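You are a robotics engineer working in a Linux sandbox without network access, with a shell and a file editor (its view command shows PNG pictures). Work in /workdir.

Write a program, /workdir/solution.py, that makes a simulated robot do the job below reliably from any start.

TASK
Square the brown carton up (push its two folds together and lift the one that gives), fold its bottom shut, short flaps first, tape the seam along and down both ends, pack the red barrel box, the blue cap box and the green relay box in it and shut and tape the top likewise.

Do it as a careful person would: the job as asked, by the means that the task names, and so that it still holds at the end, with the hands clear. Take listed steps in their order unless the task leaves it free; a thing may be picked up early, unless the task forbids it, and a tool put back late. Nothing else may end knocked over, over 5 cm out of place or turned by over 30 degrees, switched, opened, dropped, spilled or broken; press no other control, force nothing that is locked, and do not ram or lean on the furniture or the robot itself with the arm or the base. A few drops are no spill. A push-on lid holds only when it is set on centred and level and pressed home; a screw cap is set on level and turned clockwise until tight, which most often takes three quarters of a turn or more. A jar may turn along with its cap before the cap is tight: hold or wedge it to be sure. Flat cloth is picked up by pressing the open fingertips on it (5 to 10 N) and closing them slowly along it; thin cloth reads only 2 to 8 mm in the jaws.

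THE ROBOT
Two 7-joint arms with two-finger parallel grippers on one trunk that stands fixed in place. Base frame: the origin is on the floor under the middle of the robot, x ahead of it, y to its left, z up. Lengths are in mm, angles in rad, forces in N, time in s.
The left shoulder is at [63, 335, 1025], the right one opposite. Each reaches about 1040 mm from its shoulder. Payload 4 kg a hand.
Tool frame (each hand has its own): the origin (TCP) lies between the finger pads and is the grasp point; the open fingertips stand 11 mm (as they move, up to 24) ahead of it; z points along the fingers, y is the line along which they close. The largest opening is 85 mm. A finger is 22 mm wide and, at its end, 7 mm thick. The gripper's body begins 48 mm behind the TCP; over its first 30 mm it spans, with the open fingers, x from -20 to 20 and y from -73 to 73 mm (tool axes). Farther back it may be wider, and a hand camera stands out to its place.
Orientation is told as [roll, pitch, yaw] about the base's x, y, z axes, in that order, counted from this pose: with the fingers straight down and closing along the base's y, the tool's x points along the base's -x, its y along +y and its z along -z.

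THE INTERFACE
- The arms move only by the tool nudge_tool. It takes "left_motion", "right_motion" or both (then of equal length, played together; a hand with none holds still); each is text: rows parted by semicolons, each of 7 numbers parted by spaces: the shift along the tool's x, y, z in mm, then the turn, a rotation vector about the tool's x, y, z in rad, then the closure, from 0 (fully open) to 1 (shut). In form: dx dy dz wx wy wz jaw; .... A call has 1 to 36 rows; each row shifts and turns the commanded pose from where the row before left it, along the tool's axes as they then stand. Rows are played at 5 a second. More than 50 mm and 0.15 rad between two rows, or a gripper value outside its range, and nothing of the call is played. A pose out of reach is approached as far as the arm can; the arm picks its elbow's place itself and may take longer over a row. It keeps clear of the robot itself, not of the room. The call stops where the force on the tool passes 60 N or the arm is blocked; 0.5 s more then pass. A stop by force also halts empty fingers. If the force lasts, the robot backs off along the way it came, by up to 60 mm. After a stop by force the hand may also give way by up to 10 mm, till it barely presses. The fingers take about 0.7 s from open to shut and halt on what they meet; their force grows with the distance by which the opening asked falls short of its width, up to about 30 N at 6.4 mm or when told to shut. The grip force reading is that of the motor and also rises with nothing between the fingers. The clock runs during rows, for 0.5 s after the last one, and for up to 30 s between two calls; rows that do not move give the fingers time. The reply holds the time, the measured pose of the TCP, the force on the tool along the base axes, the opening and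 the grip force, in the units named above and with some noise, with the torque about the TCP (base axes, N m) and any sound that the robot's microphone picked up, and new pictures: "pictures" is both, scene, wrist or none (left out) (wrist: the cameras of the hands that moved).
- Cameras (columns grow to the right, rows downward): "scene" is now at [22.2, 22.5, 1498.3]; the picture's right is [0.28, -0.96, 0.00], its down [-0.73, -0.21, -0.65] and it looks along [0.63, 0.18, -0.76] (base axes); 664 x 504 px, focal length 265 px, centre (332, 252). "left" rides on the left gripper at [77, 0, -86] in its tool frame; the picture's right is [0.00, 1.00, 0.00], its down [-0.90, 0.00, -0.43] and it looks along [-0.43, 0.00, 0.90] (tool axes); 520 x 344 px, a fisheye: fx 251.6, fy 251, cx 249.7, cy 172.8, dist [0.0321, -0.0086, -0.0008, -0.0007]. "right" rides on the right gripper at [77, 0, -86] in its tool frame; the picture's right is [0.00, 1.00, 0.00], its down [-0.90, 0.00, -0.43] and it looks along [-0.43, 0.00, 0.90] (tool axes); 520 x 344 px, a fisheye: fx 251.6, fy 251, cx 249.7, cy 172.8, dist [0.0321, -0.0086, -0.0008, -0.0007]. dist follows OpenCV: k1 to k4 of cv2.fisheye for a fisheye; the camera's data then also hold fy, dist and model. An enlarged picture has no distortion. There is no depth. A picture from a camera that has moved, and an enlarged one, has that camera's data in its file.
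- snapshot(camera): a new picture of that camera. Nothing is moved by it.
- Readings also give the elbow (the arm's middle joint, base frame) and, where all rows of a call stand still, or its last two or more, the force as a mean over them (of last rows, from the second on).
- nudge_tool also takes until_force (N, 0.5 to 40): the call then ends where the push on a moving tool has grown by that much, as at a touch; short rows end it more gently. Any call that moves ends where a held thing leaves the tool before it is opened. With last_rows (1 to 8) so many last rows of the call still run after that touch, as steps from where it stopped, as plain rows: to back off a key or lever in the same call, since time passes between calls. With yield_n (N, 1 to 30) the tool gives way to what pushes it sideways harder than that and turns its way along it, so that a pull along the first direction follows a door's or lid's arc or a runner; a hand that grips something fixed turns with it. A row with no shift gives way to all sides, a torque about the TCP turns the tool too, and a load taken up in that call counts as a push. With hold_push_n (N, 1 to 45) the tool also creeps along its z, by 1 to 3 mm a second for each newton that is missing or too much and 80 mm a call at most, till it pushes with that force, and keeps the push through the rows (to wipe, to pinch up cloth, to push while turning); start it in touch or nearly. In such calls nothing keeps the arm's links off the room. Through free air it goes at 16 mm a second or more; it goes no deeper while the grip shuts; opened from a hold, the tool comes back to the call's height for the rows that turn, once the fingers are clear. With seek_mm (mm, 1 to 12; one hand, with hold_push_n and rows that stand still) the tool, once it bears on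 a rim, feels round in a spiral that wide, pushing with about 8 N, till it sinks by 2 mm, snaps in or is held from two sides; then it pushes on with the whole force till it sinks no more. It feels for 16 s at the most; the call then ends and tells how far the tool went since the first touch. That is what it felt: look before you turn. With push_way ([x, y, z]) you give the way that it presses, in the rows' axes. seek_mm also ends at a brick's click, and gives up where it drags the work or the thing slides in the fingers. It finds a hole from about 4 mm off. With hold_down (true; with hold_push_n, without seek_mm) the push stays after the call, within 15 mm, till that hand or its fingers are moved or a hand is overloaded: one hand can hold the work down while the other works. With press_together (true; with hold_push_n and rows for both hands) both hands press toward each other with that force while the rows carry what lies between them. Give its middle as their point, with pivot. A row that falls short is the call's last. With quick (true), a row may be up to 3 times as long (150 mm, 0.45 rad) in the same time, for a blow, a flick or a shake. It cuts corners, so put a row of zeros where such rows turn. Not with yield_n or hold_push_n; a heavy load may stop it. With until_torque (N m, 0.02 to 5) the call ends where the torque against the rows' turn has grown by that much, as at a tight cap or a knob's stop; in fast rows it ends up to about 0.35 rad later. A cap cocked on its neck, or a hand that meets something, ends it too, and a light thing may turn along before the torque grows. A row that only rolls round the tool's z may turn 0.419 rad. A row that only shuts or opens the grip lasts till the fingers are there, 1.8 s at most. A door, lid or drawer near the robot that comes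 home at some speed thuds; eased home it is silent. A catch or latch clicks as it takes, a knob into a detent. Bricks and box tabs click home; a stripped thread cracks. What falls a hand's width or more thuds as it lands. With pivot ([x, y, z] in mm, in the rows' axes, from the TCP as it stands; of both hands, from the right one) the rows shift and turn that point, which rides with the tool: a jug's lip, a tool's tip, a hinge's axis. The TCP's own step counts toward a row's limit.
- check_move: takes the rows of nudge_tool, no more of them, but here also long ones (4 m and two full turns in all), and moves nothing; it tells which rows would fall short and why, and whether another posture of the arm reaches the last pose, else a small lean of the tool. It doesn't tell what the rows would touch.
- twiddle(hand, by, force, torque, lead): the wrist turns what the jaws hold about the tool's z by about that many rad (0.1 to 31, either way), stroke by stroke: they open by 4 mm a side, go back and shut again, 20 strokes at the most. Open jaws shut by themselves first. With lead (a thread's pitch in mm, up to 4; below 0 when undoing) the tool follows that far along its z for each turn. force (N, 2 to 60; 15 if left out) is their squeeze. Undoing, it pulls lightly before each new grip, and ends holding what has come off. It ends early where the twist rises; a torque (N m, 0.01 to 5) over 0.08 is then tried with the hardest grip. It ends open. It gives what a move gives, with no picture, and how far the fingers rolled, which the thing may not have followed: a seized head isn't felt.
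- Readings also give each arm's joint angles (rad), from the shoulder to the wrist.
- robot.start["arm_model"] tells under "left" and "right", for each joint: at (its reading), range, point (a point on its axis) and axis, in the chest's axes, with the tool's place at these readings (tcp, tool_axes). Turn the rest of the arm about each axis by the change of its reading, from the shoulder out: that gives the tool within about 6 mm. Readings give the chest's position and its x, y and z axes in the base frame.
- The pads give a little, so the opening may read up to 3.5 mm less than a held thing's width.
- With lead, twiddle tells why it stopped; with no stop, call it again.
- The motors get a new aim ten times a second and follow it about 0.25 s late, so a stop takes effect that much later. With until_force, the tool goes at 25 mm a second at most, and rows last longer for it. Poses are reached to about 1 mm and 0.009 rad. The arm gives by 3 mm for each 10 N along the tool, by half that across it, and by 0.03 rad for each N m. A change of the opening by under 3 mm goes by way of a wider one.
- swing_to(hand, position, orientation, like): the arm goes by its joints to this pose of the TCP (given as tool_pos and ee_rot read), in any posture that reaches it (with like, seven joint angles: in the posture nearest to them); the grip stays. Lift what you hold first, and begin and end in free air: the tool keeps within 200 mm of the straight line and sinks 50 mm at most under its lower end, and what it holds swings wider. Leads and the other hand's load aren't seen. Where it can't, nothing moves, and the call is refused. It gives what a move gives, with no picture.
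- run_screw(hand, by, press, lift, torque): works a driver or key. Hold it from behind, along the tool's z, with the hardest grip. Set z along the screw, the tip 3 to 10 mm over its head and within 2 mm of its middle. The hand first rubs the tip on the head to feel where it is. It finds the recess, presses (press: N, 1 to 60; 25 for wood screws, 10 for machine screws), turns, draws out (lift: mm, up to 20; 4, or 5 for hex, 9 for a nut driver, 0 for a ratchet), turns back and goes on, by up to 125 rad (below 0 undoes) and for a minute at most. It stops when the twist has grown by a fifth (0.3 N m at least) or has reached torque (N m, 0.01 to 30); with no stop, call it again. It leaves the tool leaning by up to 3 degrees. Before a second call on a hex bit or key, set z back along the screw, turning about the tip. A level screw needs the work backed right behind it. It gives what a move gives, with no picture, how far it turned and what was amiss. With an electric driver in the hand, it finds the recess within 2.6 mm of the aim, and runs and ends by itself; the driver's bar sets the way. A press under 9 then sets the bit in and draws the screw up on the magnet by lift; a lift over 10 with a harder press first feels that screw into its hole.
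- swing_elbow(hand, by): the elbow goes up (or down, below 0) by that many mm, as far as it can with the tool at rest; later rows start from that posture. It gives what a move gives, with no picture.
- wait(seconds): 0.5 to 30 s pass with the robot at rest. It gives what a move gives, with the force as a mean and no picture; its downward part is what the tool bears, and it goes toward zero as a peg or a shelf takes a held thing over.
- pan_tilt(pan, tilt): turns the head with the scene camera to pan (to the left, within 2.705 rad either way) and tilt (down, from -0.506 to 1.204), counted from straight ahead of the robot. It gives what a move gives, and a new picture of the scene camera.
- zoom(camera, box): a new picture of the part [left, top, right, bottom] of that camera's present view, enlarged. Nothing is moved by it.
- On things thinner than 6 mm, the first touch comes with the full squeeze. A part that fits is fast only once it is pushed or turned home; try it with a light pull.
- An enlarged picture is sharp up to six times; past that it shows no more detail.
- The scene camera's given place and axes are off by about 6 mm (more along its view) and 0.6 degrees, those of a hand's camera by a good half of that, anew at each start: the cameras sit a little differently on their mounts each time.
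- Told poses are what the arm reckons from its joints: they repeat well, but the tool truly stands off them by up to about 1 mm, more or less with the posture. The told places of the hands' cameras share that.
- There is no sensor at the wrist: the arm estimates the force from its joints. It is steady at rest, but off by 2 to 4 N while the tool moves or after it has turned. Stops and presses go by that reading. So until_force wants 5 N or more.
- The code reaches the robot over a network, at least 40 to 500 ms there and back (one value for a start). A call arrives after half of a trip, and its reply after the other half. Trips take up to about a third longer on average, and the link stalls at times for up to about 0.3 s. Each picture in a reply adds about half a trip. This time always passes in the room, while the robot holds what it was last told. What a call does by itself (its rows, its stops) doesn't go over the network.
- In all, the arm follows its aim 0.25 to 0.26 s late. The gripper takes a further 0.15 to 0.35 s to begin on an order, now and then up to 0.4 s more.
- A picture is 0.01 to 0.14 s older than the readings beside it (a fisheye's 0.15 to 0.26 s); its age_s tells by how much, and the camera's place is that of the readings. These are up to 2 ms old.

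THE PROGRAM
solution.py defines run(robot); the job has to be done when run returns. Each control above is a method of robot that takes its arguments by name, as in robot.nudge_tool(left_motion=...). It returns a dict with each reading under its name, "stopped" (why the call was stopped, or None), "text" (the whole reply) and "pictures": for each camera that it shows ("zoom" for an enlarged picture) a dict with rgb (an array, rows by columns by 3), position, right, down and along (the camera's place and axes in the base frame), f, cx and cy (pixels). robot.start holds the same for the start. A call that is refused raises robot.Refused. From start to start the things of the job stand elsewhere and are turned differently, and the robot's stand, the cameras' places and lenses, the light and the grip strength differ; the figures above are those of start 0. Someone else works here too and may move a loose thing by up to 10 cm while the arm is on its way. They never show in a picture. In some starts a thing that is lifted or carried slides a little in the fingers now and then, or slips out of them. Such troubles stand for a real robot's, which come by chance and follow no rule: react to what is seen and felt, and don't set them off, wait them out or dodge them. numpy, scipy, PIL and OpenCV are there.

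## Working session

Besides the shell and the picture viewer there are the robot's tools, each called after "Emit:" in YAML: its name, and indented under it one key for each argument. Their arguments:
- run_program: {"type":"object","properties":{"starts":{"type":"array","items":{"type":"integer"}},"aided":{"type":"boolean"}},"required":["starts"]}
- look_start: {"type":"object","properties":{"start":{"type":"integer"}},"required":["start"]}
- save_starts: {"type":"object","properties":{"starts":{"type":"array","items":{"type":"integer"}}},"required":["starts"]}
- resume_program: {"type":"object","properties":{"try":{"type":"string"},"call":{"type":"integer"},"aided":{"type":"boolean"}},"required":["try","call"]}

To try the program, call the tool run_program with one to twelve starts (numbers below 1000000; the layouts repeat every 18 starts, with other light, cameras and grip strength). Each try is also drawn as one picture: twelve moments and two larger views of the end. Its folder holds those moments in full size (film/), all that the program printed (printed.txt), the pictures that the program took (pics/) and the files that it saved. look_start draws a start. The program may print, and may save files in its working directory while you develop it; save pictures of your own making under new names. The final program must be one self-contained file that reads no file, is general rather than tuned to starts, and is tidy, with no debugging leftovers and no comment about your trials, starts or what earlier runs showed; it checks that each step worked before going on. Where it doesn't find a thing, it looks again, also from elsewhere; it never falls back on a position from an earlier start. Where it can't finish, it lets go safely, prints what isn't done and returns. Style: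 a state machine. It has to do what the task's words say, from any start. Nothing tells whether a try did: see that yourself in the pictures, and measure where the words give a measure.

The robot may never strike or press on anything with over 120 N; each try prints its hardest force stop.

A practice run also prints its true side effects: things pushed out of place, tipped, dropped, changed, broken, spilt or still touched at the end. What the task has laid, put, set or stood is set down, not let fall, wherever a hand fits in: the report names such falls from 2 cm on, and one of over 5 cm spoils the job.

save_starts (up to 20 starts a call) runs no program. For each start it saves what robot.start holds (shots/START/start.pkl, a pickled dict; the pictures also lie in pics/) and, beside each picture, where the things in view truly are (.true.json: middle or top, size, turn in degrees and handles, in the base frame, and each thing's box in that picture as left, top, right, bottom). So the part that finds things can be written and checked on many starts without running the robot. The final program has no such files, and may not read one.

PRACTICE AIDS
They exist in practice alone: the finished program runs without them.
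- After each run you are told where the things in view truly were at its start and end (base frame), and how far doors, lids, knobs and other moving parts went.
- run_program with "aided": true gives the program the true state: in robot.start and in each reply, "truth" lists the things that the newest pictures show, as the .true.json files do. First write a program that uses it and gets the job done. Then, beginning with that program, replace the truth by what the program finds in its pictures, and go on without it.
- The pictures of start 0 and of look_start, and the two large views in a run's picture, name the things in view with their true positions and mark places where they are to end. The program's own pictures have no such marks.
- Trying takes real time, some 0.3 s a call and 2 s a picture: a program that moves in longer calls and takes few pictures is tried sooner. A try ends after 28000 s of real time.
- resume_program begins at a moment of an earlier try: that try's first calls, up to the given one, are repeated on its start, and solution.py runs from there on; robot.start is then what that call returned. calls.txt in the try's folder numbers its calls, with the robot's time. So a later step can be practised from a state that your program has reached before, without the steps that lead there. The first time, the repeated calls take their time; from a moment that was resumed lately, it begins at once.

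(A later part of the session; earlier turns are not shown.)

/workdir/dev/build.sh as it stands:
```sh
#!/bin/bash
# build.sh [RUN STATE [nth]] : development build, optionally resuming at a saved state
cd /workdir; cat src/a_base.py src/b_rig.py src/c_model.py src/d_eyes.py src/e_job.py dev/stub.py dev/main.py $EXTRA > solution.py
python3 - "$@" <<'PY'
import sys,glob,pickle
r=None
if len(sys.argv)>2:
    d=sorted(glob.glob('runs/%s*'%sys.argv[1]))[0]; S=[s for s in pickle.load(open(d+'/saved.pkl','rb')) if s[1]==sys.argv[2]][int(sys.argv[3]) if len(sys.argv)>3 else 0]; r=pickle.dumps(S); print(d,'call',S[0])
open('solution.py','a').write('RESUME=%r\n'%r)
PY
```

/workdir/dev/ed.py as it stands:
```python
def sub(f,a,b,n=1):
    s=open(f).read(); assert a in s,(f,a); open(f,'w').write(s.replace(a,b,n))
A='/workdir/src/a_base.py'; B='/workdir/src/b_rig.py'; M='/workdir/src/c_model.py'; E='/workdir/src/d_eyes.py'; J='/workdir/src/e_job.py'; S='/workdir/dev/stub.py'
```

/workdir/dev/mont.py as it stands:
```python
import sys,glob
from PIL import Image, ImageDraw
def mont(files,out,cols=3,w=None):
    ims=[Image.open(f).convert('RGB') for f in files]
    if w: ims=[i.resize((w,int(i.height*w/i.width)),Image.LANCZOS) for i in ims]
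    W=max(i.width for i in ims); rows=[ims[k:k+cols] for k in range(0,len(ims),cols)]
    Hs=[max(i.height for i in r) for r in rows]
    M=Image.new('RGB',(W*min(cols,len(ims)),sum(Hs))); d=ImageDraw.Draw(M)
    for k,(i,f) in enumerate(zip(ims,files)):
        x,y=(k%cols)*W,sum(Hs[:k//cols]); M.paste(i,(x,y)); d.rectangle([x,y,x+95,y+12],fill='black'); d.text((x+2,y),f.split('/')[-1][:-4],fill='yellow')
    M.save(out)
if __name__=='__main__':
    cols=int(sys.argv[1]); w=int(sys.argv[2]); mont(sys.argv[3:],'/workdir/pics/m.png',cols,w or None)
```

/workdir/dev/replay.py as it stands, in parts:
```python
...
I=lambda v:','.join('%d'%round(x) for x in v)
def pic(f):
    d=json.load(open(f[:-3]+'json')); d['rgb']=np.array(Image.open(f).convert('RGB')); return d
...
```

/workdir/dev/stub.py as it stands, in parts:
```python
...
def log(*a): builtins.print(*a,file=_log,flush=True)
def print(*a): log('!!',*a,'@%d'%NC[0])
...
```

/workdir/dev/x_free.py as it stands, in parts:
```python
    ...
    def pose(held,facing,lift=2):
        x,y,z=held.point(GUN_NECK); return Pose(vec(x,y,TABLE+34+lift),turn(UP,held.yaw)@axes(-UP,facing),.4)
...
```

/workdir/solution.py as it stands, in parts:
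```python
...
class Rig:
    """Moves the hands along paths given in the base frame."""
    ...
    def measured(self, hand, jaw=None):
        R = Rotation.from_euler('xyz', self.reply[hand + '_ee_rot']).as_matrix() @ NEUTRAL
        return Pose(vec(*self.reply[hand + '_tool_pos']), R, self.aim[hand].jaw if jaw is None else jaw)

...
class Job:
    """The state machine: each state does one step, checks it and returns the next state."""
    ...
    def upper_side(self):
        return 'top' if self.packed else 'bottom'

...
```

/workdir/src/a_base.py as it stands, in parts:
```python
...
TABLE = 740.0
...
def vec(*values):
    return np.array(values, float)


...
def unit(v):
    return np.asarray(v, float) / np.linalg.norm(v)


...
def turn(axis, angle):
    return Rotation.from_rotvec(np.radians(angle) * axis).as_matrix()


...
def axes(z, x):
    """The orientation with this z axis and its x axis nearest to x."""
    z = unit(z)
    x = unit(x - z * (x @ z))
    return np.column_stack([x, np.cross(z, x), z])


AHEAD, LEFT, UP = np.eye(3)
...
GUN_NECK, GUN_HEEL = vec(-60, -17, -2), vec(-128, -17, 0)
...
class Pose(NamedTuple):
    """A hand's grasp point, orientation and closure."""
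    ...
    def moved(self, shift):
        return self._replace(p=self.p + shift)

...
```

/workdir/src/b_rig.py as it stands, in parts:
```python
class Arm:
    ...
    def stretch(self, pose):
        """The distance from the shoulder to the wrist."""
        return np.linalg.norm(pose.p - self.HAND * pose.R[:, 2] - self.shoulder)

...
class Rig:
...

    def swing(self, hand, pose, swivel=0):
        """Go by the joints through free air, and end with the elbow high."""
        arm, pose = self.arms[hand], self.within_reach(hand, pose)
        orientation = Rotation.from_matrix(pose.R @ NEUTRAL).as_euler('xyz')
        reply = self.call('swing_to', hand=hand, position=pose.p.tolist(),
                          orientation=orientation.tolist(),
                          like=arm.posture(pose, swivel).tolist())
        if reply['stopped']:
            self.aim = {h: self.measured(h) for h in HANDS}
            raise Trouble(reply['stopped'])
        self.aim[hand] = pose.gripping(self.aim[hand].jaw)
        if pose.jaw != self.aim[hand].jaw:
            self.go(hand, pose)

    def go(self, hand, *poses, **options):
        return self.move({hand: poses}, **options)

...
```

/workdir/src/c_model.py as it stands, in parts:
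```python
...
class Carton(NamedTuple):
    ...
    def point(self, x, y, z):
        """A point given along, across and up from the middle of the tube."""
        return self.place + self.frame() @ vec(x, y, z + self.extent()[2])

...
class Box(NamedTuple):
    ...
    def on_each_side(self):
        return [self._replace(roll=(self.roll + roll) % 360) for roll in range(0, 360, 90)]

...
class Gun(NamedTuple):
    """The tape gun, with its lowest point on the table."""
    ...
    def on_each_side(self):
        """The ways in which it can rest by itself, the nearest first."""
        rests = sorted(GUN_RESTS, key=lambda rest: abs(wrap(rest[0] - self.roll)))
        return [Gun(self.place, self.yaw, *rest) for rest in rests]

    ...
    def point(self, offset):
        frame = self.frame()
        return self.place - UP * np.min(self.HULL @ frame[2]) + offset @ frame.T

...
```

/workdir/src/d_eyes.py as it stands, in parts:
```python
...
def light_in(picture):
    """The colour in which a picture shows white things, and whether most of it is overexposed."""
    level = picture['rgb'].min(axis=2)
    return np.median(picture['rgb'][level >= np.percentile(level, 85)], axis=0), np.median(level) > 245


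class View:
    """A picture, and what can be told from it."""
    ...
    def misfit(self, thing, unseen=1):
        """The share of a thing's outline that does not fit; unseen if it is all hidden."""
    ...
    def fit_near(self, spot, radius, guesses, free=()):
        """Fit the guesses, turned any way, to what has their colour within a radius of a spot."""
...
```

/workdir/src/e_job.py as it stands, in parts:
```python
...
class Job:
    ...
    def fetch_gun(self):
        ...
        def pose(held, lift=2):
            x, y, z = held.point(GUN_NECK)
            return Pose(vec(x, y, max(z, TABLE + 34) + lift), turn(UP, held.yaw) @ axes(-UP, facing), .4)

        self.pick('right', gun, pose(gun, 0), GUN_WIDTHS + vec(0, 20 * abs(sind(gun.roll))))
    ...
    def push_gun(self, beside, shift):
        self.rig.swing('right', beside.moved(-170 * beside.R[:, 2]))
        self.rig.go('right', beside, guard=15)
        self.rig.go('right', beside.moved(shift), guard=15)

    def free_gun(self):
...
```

View /workdir/runs/095_start91234/film.png

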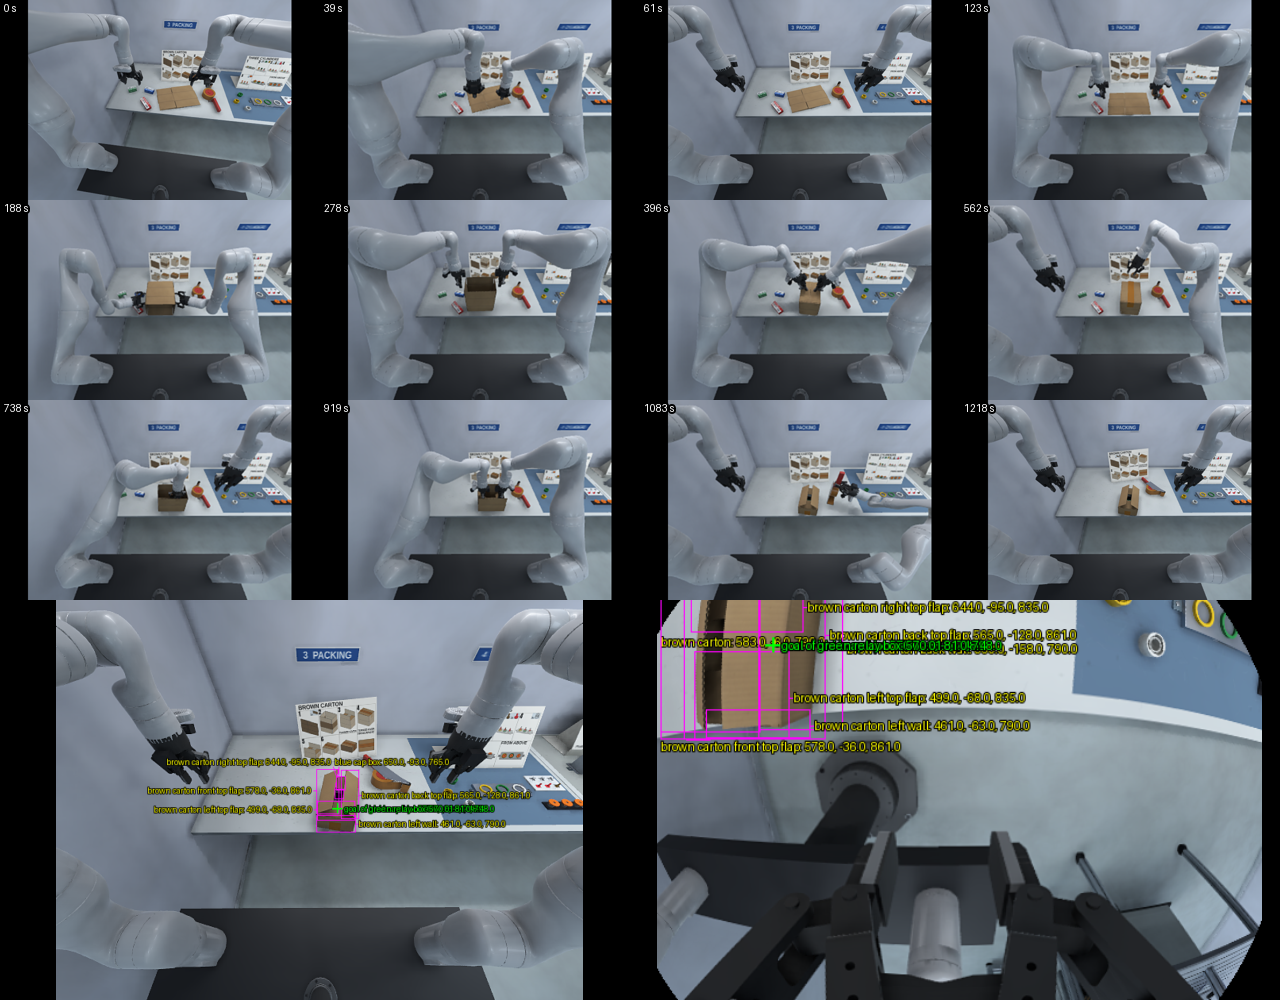

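```bash
cd /workdir && P=runs/095_start91234/pics; python3 dev/mont.py 3 440 $P/504_zoom.png $P/509_zoom.png $P/547_zoom.png; cat src/a_base.py | sed -n 1,200p; sed -n 436,459p runs/095_start91234/calls.txt | tr '\n' ';'; python3 - <<'EOF'
exec(open('/workdir/dev/replay.py').read())
D='/workdir/runs/095_start91234/pics/'
L=light_in(pic(D+'502_scene.png'))
v=View(pic(D+'505_zoom.png'),L,np.zeros(6))
g=v.fit_near(vec(780,-300,TABLE+30),220,Gun(TABLE*UP,0).on_each_side()); print(g, I(g.point(GUN_NECK)), I(g.point(GUN_HEEL)),v.misfit(g))
EOF
```

```text
"""Square a flat carton, tape its bottom, pack three boxes and tape its top.

The job is a state machine (class Job). Rig moves the arms, and Eyes finds
things by fitting their outlines to the pictures. Lengths are in mm and, but
for joint readings, angles are in degrees.
"""
import collections
import contextlib
import itertools
import re
from typing import NamedTuple

import cv2
import numpy as np
from scipy.optimize import least_squares, minimize
from scipy.spatial.transform import Rotation

HANDS = ('left', 'right')
SIDE = {'left': 1, 'right': -1}
TABLE = 740.0
SHUT = 1.0

# The carton, from the middle of its tube to the mid-planes of its panels.
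HALF_LENGTH, HALF_WIDTH = 111.6, 76.6
SHORT_HINGE, LONG_HINGE = 44.0, 48.0
FOLD, SHORT_WALL = 110.0, 150.0
FLAP = 76.0
SKIN = 1.6
FLOOR = 7.2  # the height of the shut bottom, inside
CREASE_TIME = 12  # seconds for which a fold is held so that it takes a set
SET = .6  # the share of a fold that then stays
TAPE_CONTRAST = .08

BOXES = {'red': (128, 45, 30), 'blue': (86, 45, 36), 'green': (76, 46, 33)}


def vec(*values):
    return np.array(values, float)


def sind(angle):
    return np.sin(np.radians(angle))


def cosd(angle):
    return np.cos(np.radians(angle))


def unit(v):
    return np.asarray(v, float) / np.linalg.norm(v)


def wrap(angle, period=360):
    return (angle + period / 2) % period - period / 2


def distance(thing, other):
    return np.linalg.norm(thing.place - other.place)


def turn(axis, angle):
    return Rotation.from_rotvec(np.radians(angle) * axis).as_matrix()


def blend(first, last, t):
    """The orientation that lies the fraction t of the way between two."""
    between = Rotation.from_matrix(last @ first.T).as_rotvec()
    return Rotation.from_rotvec(between * t).as_matrix() @ first


def axes(z, x):
    """The orientation with this z axis and its x axis nearest to x."""
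    z = unit(z)
    x = unit(x - z * (x @ z))
    return np.column_stack([x, np.cross(z, x), z])


AHEAD, LEFT, UP = np.eye(3)
NEUTRAL = axes(-UP, -AHEAD)

# The tape gun, in axes that have x toward its roller and z up as it lies.
GUN_ROLLER = vec(141.5, -50.5, 0)
GUN_ROLL = vec(37, 7.5, 0)
GUN_GRIP = vec(-47, -17, 4)
GUN_NECK, GUN_HEEL = vec(-60, -17, -2), vec(-128, -17, 0)
GUN_PLATE = vec((-38, 27, -29), (70, 23, -29), (153, -56, -29), (-38, -34, -29))
GUN_HALF_WIDTH = 29.0
GUN_RESTS = ((0, 0), (90, -7), (180, -3.3), (270, -21))  # roll and pitch
ROLLER_RADIUS, ROLL_RADIUS = 12.0, 55.0
GUN_HAND = turn(LEFT, 18) @ axes(-UP, AHEAD)
GUN_UPRIGHT = np.column_stack([-UP, AHEAD, -LEFT])
GUN_WIDTHS = vec(18, 25)
LIFT_OFF = .7  # how far the gun is raised when its roller leaves the table

BOX_GRIP = 30.0
BOX_HAND = turn(LEFT, -10) @ axes(-UP, AHEAD)
BOX_WIDTHS = (25, 51)


class Trouble(Exception):
    """A step did not work."""


class OutOfReach(Trouble):
    """An arm could not follow its path."""


class Pose(NamedTuple):
    """A hand's grasp point, orientation and closure."""
    p: np.ndarray
    R: np.ndarray
    jaw: float

    def moved(self, shift):
        return self._replace(p=self.p + shift)

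    def gripping(self, jaw):
        return self._replace(jaw=jaw)


def reach_of_tips(jaw):
    """How far the fingertips stand ahead of the grasp point."""
    return np.interp(jaw, (0, .18, .35, .6, 1), (11, 16.3, 20, 23, 24))


def tips_at(point, R, jaw, edge=0):
    """The pose with the fingertips, or their edge toward tool x, at a point."""
    return Pose(point - R @ vec(11 * edge, 0, reach_of_tips(jaw)), R, jaw)
436 1087.9 s nudge_tool;437 1089.2 s nudge_tool;438 1092.5 s nudge_tool;439 1094.8 s nudge_tool;440 1095.0 s zoom;441 1097.8 s nudge_tool;442 1100.4 s nudge_tool;443 1101.7 s nudge_tool;444 1105.2 s swing_to;445 1106.6 s nudge_tool;446 1111.6 s swing_to;447 1113.1 s nudge_tool;448 1113.4 s zoom;449 1113.8 s zoom;450 1114.6 s zoom;451 1116.1 s pan_tilt;452 1116.4 s zoom;453 1117.6 s zoom;454 1118.0 s zoom;455 1122.3 s swing_to;456 1123.7 s nudge_tool;457 1130.5 s nudge_tool;458 1130.7 s zoom;459 1132.6 s nudge_tool;Gun(place=array([ 685.42459314, -280.28987911,  740.        ]), yaw=np.float64(93.92952714960195), roll=90, pitch=-7) 687,-338,761 694,-405,753 0.5597697131712721
```

View /workdir/pics/m.png

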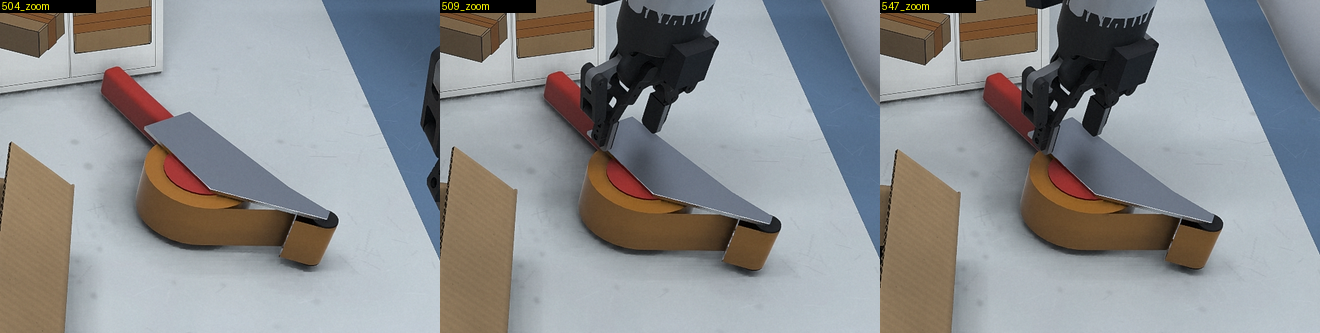

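```bash
cd /workdir && python3 - <<'EOF'
exec(open('dev/ed.py').read())
sub(B,'''    def swing(self, hand, pose, swivel=0):
''','''    def leaning(self, hand, pose):
        """The pose, with the wrist leaning toward the shoulder as far as is needed."""
        arm = self.arms[hand]
        axis = unit(np.cross(pose.p - arm.shoulder, UP))
        poses = (pose._replace(R=turn(axis, lean) @ pose.R) for lean in range(0, 41, 2))
        return min(poses, key=lambda leant: max(arm.stretch(leant), 715))

    def swing(self, hand, pose, swivel=0):
''')
sub(J,'''            x, y, z = held.point(GUN_NECK)
            return Pose(vec(x, y, max(z, TABLE + 34) + lift), turn(UP, held.yaw) @ axes(-UP, facing), .4)
''','''            (x, y, z), R = held.point(GUN_NECK), turn(UP, held.yaw) @ axes(-UP, facing)
            return self.rig.leaning('right', Pose(vec(x, y, max(z, TABLE + 34) + lift), R, .4))
''')
sub(J,'''        self.rig.swing('right', beside.moved(-170 * beside.R[:, 2]))
        self.rig.go('right', beside, guard=15)
        self.rig.go('right', beside.moved(shift), guard=15)
''','''        first, last = (self.rig.leaning('right', pose) for pose in (beside, beside.moved(shift)))
        self.rig.swing('right', first.moved(-170 * first.R[:, 2]))
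        self.rig.go('right', first, guard=15)
        self.rig.go('right', last, guard=15)
''')
EOF
cat dev/stub.py; cat dev/x_free.py | cut -c1-200 | head -30
```

```text
import builtins, pickle, sys, functools
_log=open('log.txt','w'); _tr=open('trace.txt','w')
def log(*a): builtins.print(*a,file=_log,flush=True)
def print(*a): log('!!',*a,'@%d'%NC[0])
np.set_printoptions(precision=1,suppress=True,linewidth=200)
_call=Rig.call; TRUTH={}; NC=[0]; SAVED=[]; MEAS=[]; INHAND={}; LAST={'z':0}
NAMES={'red':'red barrel box','blue':'blue cap box','green':'green relay box','orange and red':'red tape gun'}
I=lambda v:','.join('%d'%round(x) for x in v)
def _line():
    f=sys._getframe(); out=[]
    while f:
        if isinstance(f.f_locals.get('self'),Job) and f.f_code.co_name!='run': out.append('%s:%d'%(f.f_code.co_name,f.f_lineno-f.f_code.co_firstlineno))
        f=f.f_back
    return '/'.join(out[::-1])
def _flaps():
    out=[]
    for n,t in sorted(TRUTH.items()):
        if 'now' in t and abs(t['now'])>4.5 and abs(t['now']-90)>4.5 and n not in('right wall','back wall'): out.append(''.join(w[0] for w in n.split()).upper().replace('BF','b').replace('TF','t')+'=%.0f'%t['now'])
        elif n=='brown carton': out.insert(0,'C%s y%g t%s'%(I(t['centre']),t['yaw'],t.get('tilt')))
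    return ' '.join(out)
def call(s,control,**kw):
    NC[0]+=1; o=_call(s,control,**kw); LAST['z']+=control=='zoom'
    if 'truth' in o:
        TRUTH.clear()
        for t in o['truth']: TRUTH[t['name'].replace('brown carton ','')]=t
    if 'left_elbow' in o:
        builtins.print(NC[0],control[:7],_line(),'t%.0f'%o['time_s'],*['%s p%s q%s F%s w%.0f|'%(h[0],I(s.measured(h,0).p),I(s.joints(h)*100),I(s.force(h)),s.width(h)) for h in HANDS],_flaps(),o.get('heard',''),(o.get('stopped') or '')[:40],file=_tr,flush=True)
        for h in HANDS:
            if not s.held[h]: INHAND.pop(h,None); continue
            m=s.measured(h,0); c=[(np.linalg.norm(vec(*TRUTH[n]['centre'])-m.p),n) for n in NAMES.values() if n in TRUTH]
            if h not in INHAND and c and min(c)[0]<90: INHAND[h]=[min(c)[1],vec(0,0,14*(h=='left'))]
            if h in INHAND and INHAND[h][0] in TRUTH:
                t=TRUTH[INHAND[h][0]]; d=(GUN_HAND if h=='right' else np.eye(3))@m.R.T@(t['centre']-m.p)+(GUN_GRIP if h=='right' else 0)
                if np.linalg.norm(((d-INHAND[h][1])*(1,0,1)))>4: log('  INHAND',t['name'][:9],I(d),'tilt',t.get('tilt'),'@%d'%NC[0],_line(),'w%.0f'%s.width(h)); INHAND[h][1]=d
        if 'thud' in str(o.get('heard')): log('  THUD',NC[0],_line())
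    if o.get('stopped') and 'left the tool' not in o['stopped']: log('  STOP',NC[0],_line(),o['stopped'][:60])
    return o
Rig.call=call
def true(c):
    T=TRUTH
    try:
        if not isinstance(c,Carton): t=T[NAMES[c.colour]]; return c._replace(place=vec(*t['centre'][:2],TABLE),yaw=c.yaw+wrap(t['yaw']-c.yaw))
        if c.stance=='lying': t=T['brown carton']; return c._replace(place=vec(*t['centre'][:2],TABLE),yaw=t['yaw']+180)
        m=(vec(*T['brown carton']['centre'])+T['back wall']['centre'])/2; m[2]=TABLE
        if c.stance=='on end': return c._replace(place=m)
        v=vec(*T['brown carton']['centre'])-T['back wall']['centre']; yaw=c.yaw+wrap(T['brown carton']['yaw']-c.yaw,180)
        return c._replace(place=m,yaw=yaw,shear=wrap(yaw+90-np.degrees(np.arctan2(v[1],v[0])),180))
    except KeyError: return None
_fit=View.fit
def fit(v,g,free=()):
    r=_fit(v,g,free); who=sys._getframe(1).f_code.co_name
    if who=='fit_near': return r
    s=LAST['job'].eyes; t=true(r); m=v.misfit(r,who!='confirm')
    with np.printoptions(precision=4,threshold=10**9): MEAS.append(repr(dict(n=LAST['z']-1,state=LAST['state'],who=who,g=g,free=free,t=t,r=r,m=m,q={h:s.rig.joints(h) for h in HANDS},e={k:v for k,v in vars(s).items() if k not in('rig','picture')})))
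    pickle.dump((MEAS,{k:s.rig.robot.start[k] for k in('arm_model','chest position')}),open('meas.pkl','wb'))
    e=[] if t is None else [*(r.place-t.place)[:2],r.yaw-t.yaw]
    if m<.25 or who!='measure' or max(np.abs(e+[0]))<15: log('  SEE' if m>.17 or max(np.abs(e+[0]))>5.5 else '  see',who[0]+s.camera[0].upper().replace('S',''),getattr(r,'stance',r.colour)[:6],I([*r.place[:2],*r[r._fields.index('yaw'):]]),'m%.2f'%m,'e'+I(e))
    return r
View.fit=fit
_cal=Eyes.calibrate
def cal(s,S): _cal(s,S); log('  cal' if len(S)==6 else '  CAL',len(S),s.offset)
Eyes.calibrate=cal
_con=View.contrast
def con(v,*a): c=_con(v,*a); log('  C%.2f'%c); return c
View.contrast=con
_hub=Eyes.hub
def hub(s):
    h=_hub(s); r=LAST['job'].hub
    if LAST['state']!='take_gun': log('  H%.0f'%(100*np.sum(h!=r)/max(r.sum(),1)))
    return h
Eyes.hub=hub
def _state(f):
    @functools.wraps(f)
    def g(job):
        s=job.eyes; log('==',f.__name__,NC[0]); LAST.update(state=f.__name__,job=job)
        d={k:v for k,v in vars(job).items() if k not in('rig','eyes','visits','interrupted','hub')}; e={k:v for k,v in vars(s).items() if k not in('rig','picture')}
        with np.printoptions(precision=4,threshold=10**9): SAVED.append((NC[0],f.__name__,repr((d,e,s.rig.held,{h:s.rig.aim[h].jaw for h in HANDS}))))
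        pickle.dump(SAVED,open('saved.pkl','wb'))
        try: return f(job)
        except Trouble as t:
            import traceback; log('  AT','/'.join('%s:%d'%(fr.f_code.co_name,n-fr.f_code.co_firstlineno) for fr,n in list(traceback.walk_tb(t.__traceback__))[1:3])); raise
    return g
for _n in 'recover survey lay_out square check_stance true_up fold_short turn_to_tape fold_long fetch_gun free_gun tip_gun flip_gun take_gun tape lay_gun_down inspect_tape turn_over turn_to_pack take_box drag_box look_inside pack_box make_room'.split():
    if hasattr(Job,_n): setattr(Job,_n,_state(getattr(Job,_n)))

_it=Job.inspect_tape; CASES=[(-20,45),(10,30),(175,40),(-50,55)]
def take_gun(job):
    if not CASES: return None
    a,gap=CASES.pop(0); log('CASE',a,gap); LAST.update(state='x',job=job)
    c=job.look('shear','long'); job.gun_is_home(); gun=job.gun; away=-c.frame()@LEFT
    def pose(held,facing,lift=2):
        x,y,z=held.point(GUN_NECK); return Pose(vec(x,y,TABLE+34+lift),turn(UP,held.yaw)@axes(-UP,facing),.4)
    mid=gun._replace(place=c.place+290*away+vec(40,0,0))
    goal=gun._replace(yaw=c.yaw+a); n=c.place+(HALF_WIDTH+125)*away+c.frame()@vec(50 if a>90 else 0,0,0); goal=goal._replace(place=goal.place+(n-goal.point(GUN_NECK))*(1,1,0))
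    job.pick('right',gun,pose(gun,AHEAD,0),GUN_WIDTHS)
    job.put('right',*[pose(g,AHEAD) for g in [gun,*[mid._replace(yaw=y) for y in np.linspace(gun.yaw,goal.yaw,8)],goal]],jaw=.4); job.park()
    job.push_gun(tips_at(goal.point(GUN_NECK)+30*away,axes(-UP-.36*away,away),SHUT,edge=-1),-(125-gap+20)*away)
    job.gun=goal; log('PLACED')
    return job.fetch_gun
Job.take_gun=take_gun; Job.inspect_tape=lambda job:(job.visits.clear(),job.take_gun)[1]
```

```bash
cd /workdir && cat > dev/x_drop.py <<'EOF'

# practice only: let the gun go at random points of its way, to exercise the recovery
import random
_c2=Rig.call; PLAN=[]; CNT={'state':None,'n':0,'side':None}
def call2(s,control,**kw):
    job=LAST.get('job'); st=LAST.get('state')
    if job and CNT['side']!=job.upper_side():
        CNT['side']=job.upper_side(); PLAN[:]=[random.choice([('take_gun',0),('tape',0),('tape',0),('tape',1),('tape',1),('tape',2),('tape',3)]) for _ in range(2)]+[('lay_gun_down',random.choice((1,1,2)))]
    key=(st,len(SAVED))
    if CNT['state']!=key: CNT.update(state=key,n=0)
    if control=='nudge_tool' and 'right_motion' in kw and s.held['right'] and PLAN and st==PLAN[0][0]:
        CNT['n']+=1
        if CNT['n']>PLAN[0][1]:
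            rows=kw['right_motion'].split(';'); k=random.randint(1+(len(rows)*2//3)*(st=='take_gun'),len(rows))
            _c2(s,'nudge_tool',right_motion=';'.join(rows[:k])); log('  DROP',*PLAN.pop(0),'%d/%d'%(k,len(rows)),I(s.measured('right').p))
            o=_c2(s,'nudge_tool',right_motion=';'.join(['0 0 0 0 0 0 .55']*7+['0 0 0 0 0 0 1']*5)); job.visits.clear()
            return dict(o,stopped='stopped in row %d: left the tool'%k)
    return _c2(s,control,**kw)
Rig.call=call2
_gh=Job.gun_is_home
def gh(job):
    r=_gh(job); g=job.gun
    if not r or g.roll: log('  G',I([*g.place[:2],*g[1:]]))
    return r
Job.gun_is_home=gh
EOF
EXTRA=dev/x_drop.py dev/build.sh; python3 -c "import ast;ast.parse(open('/workdir/solution.py').read())"
```

```text
(no output)
```

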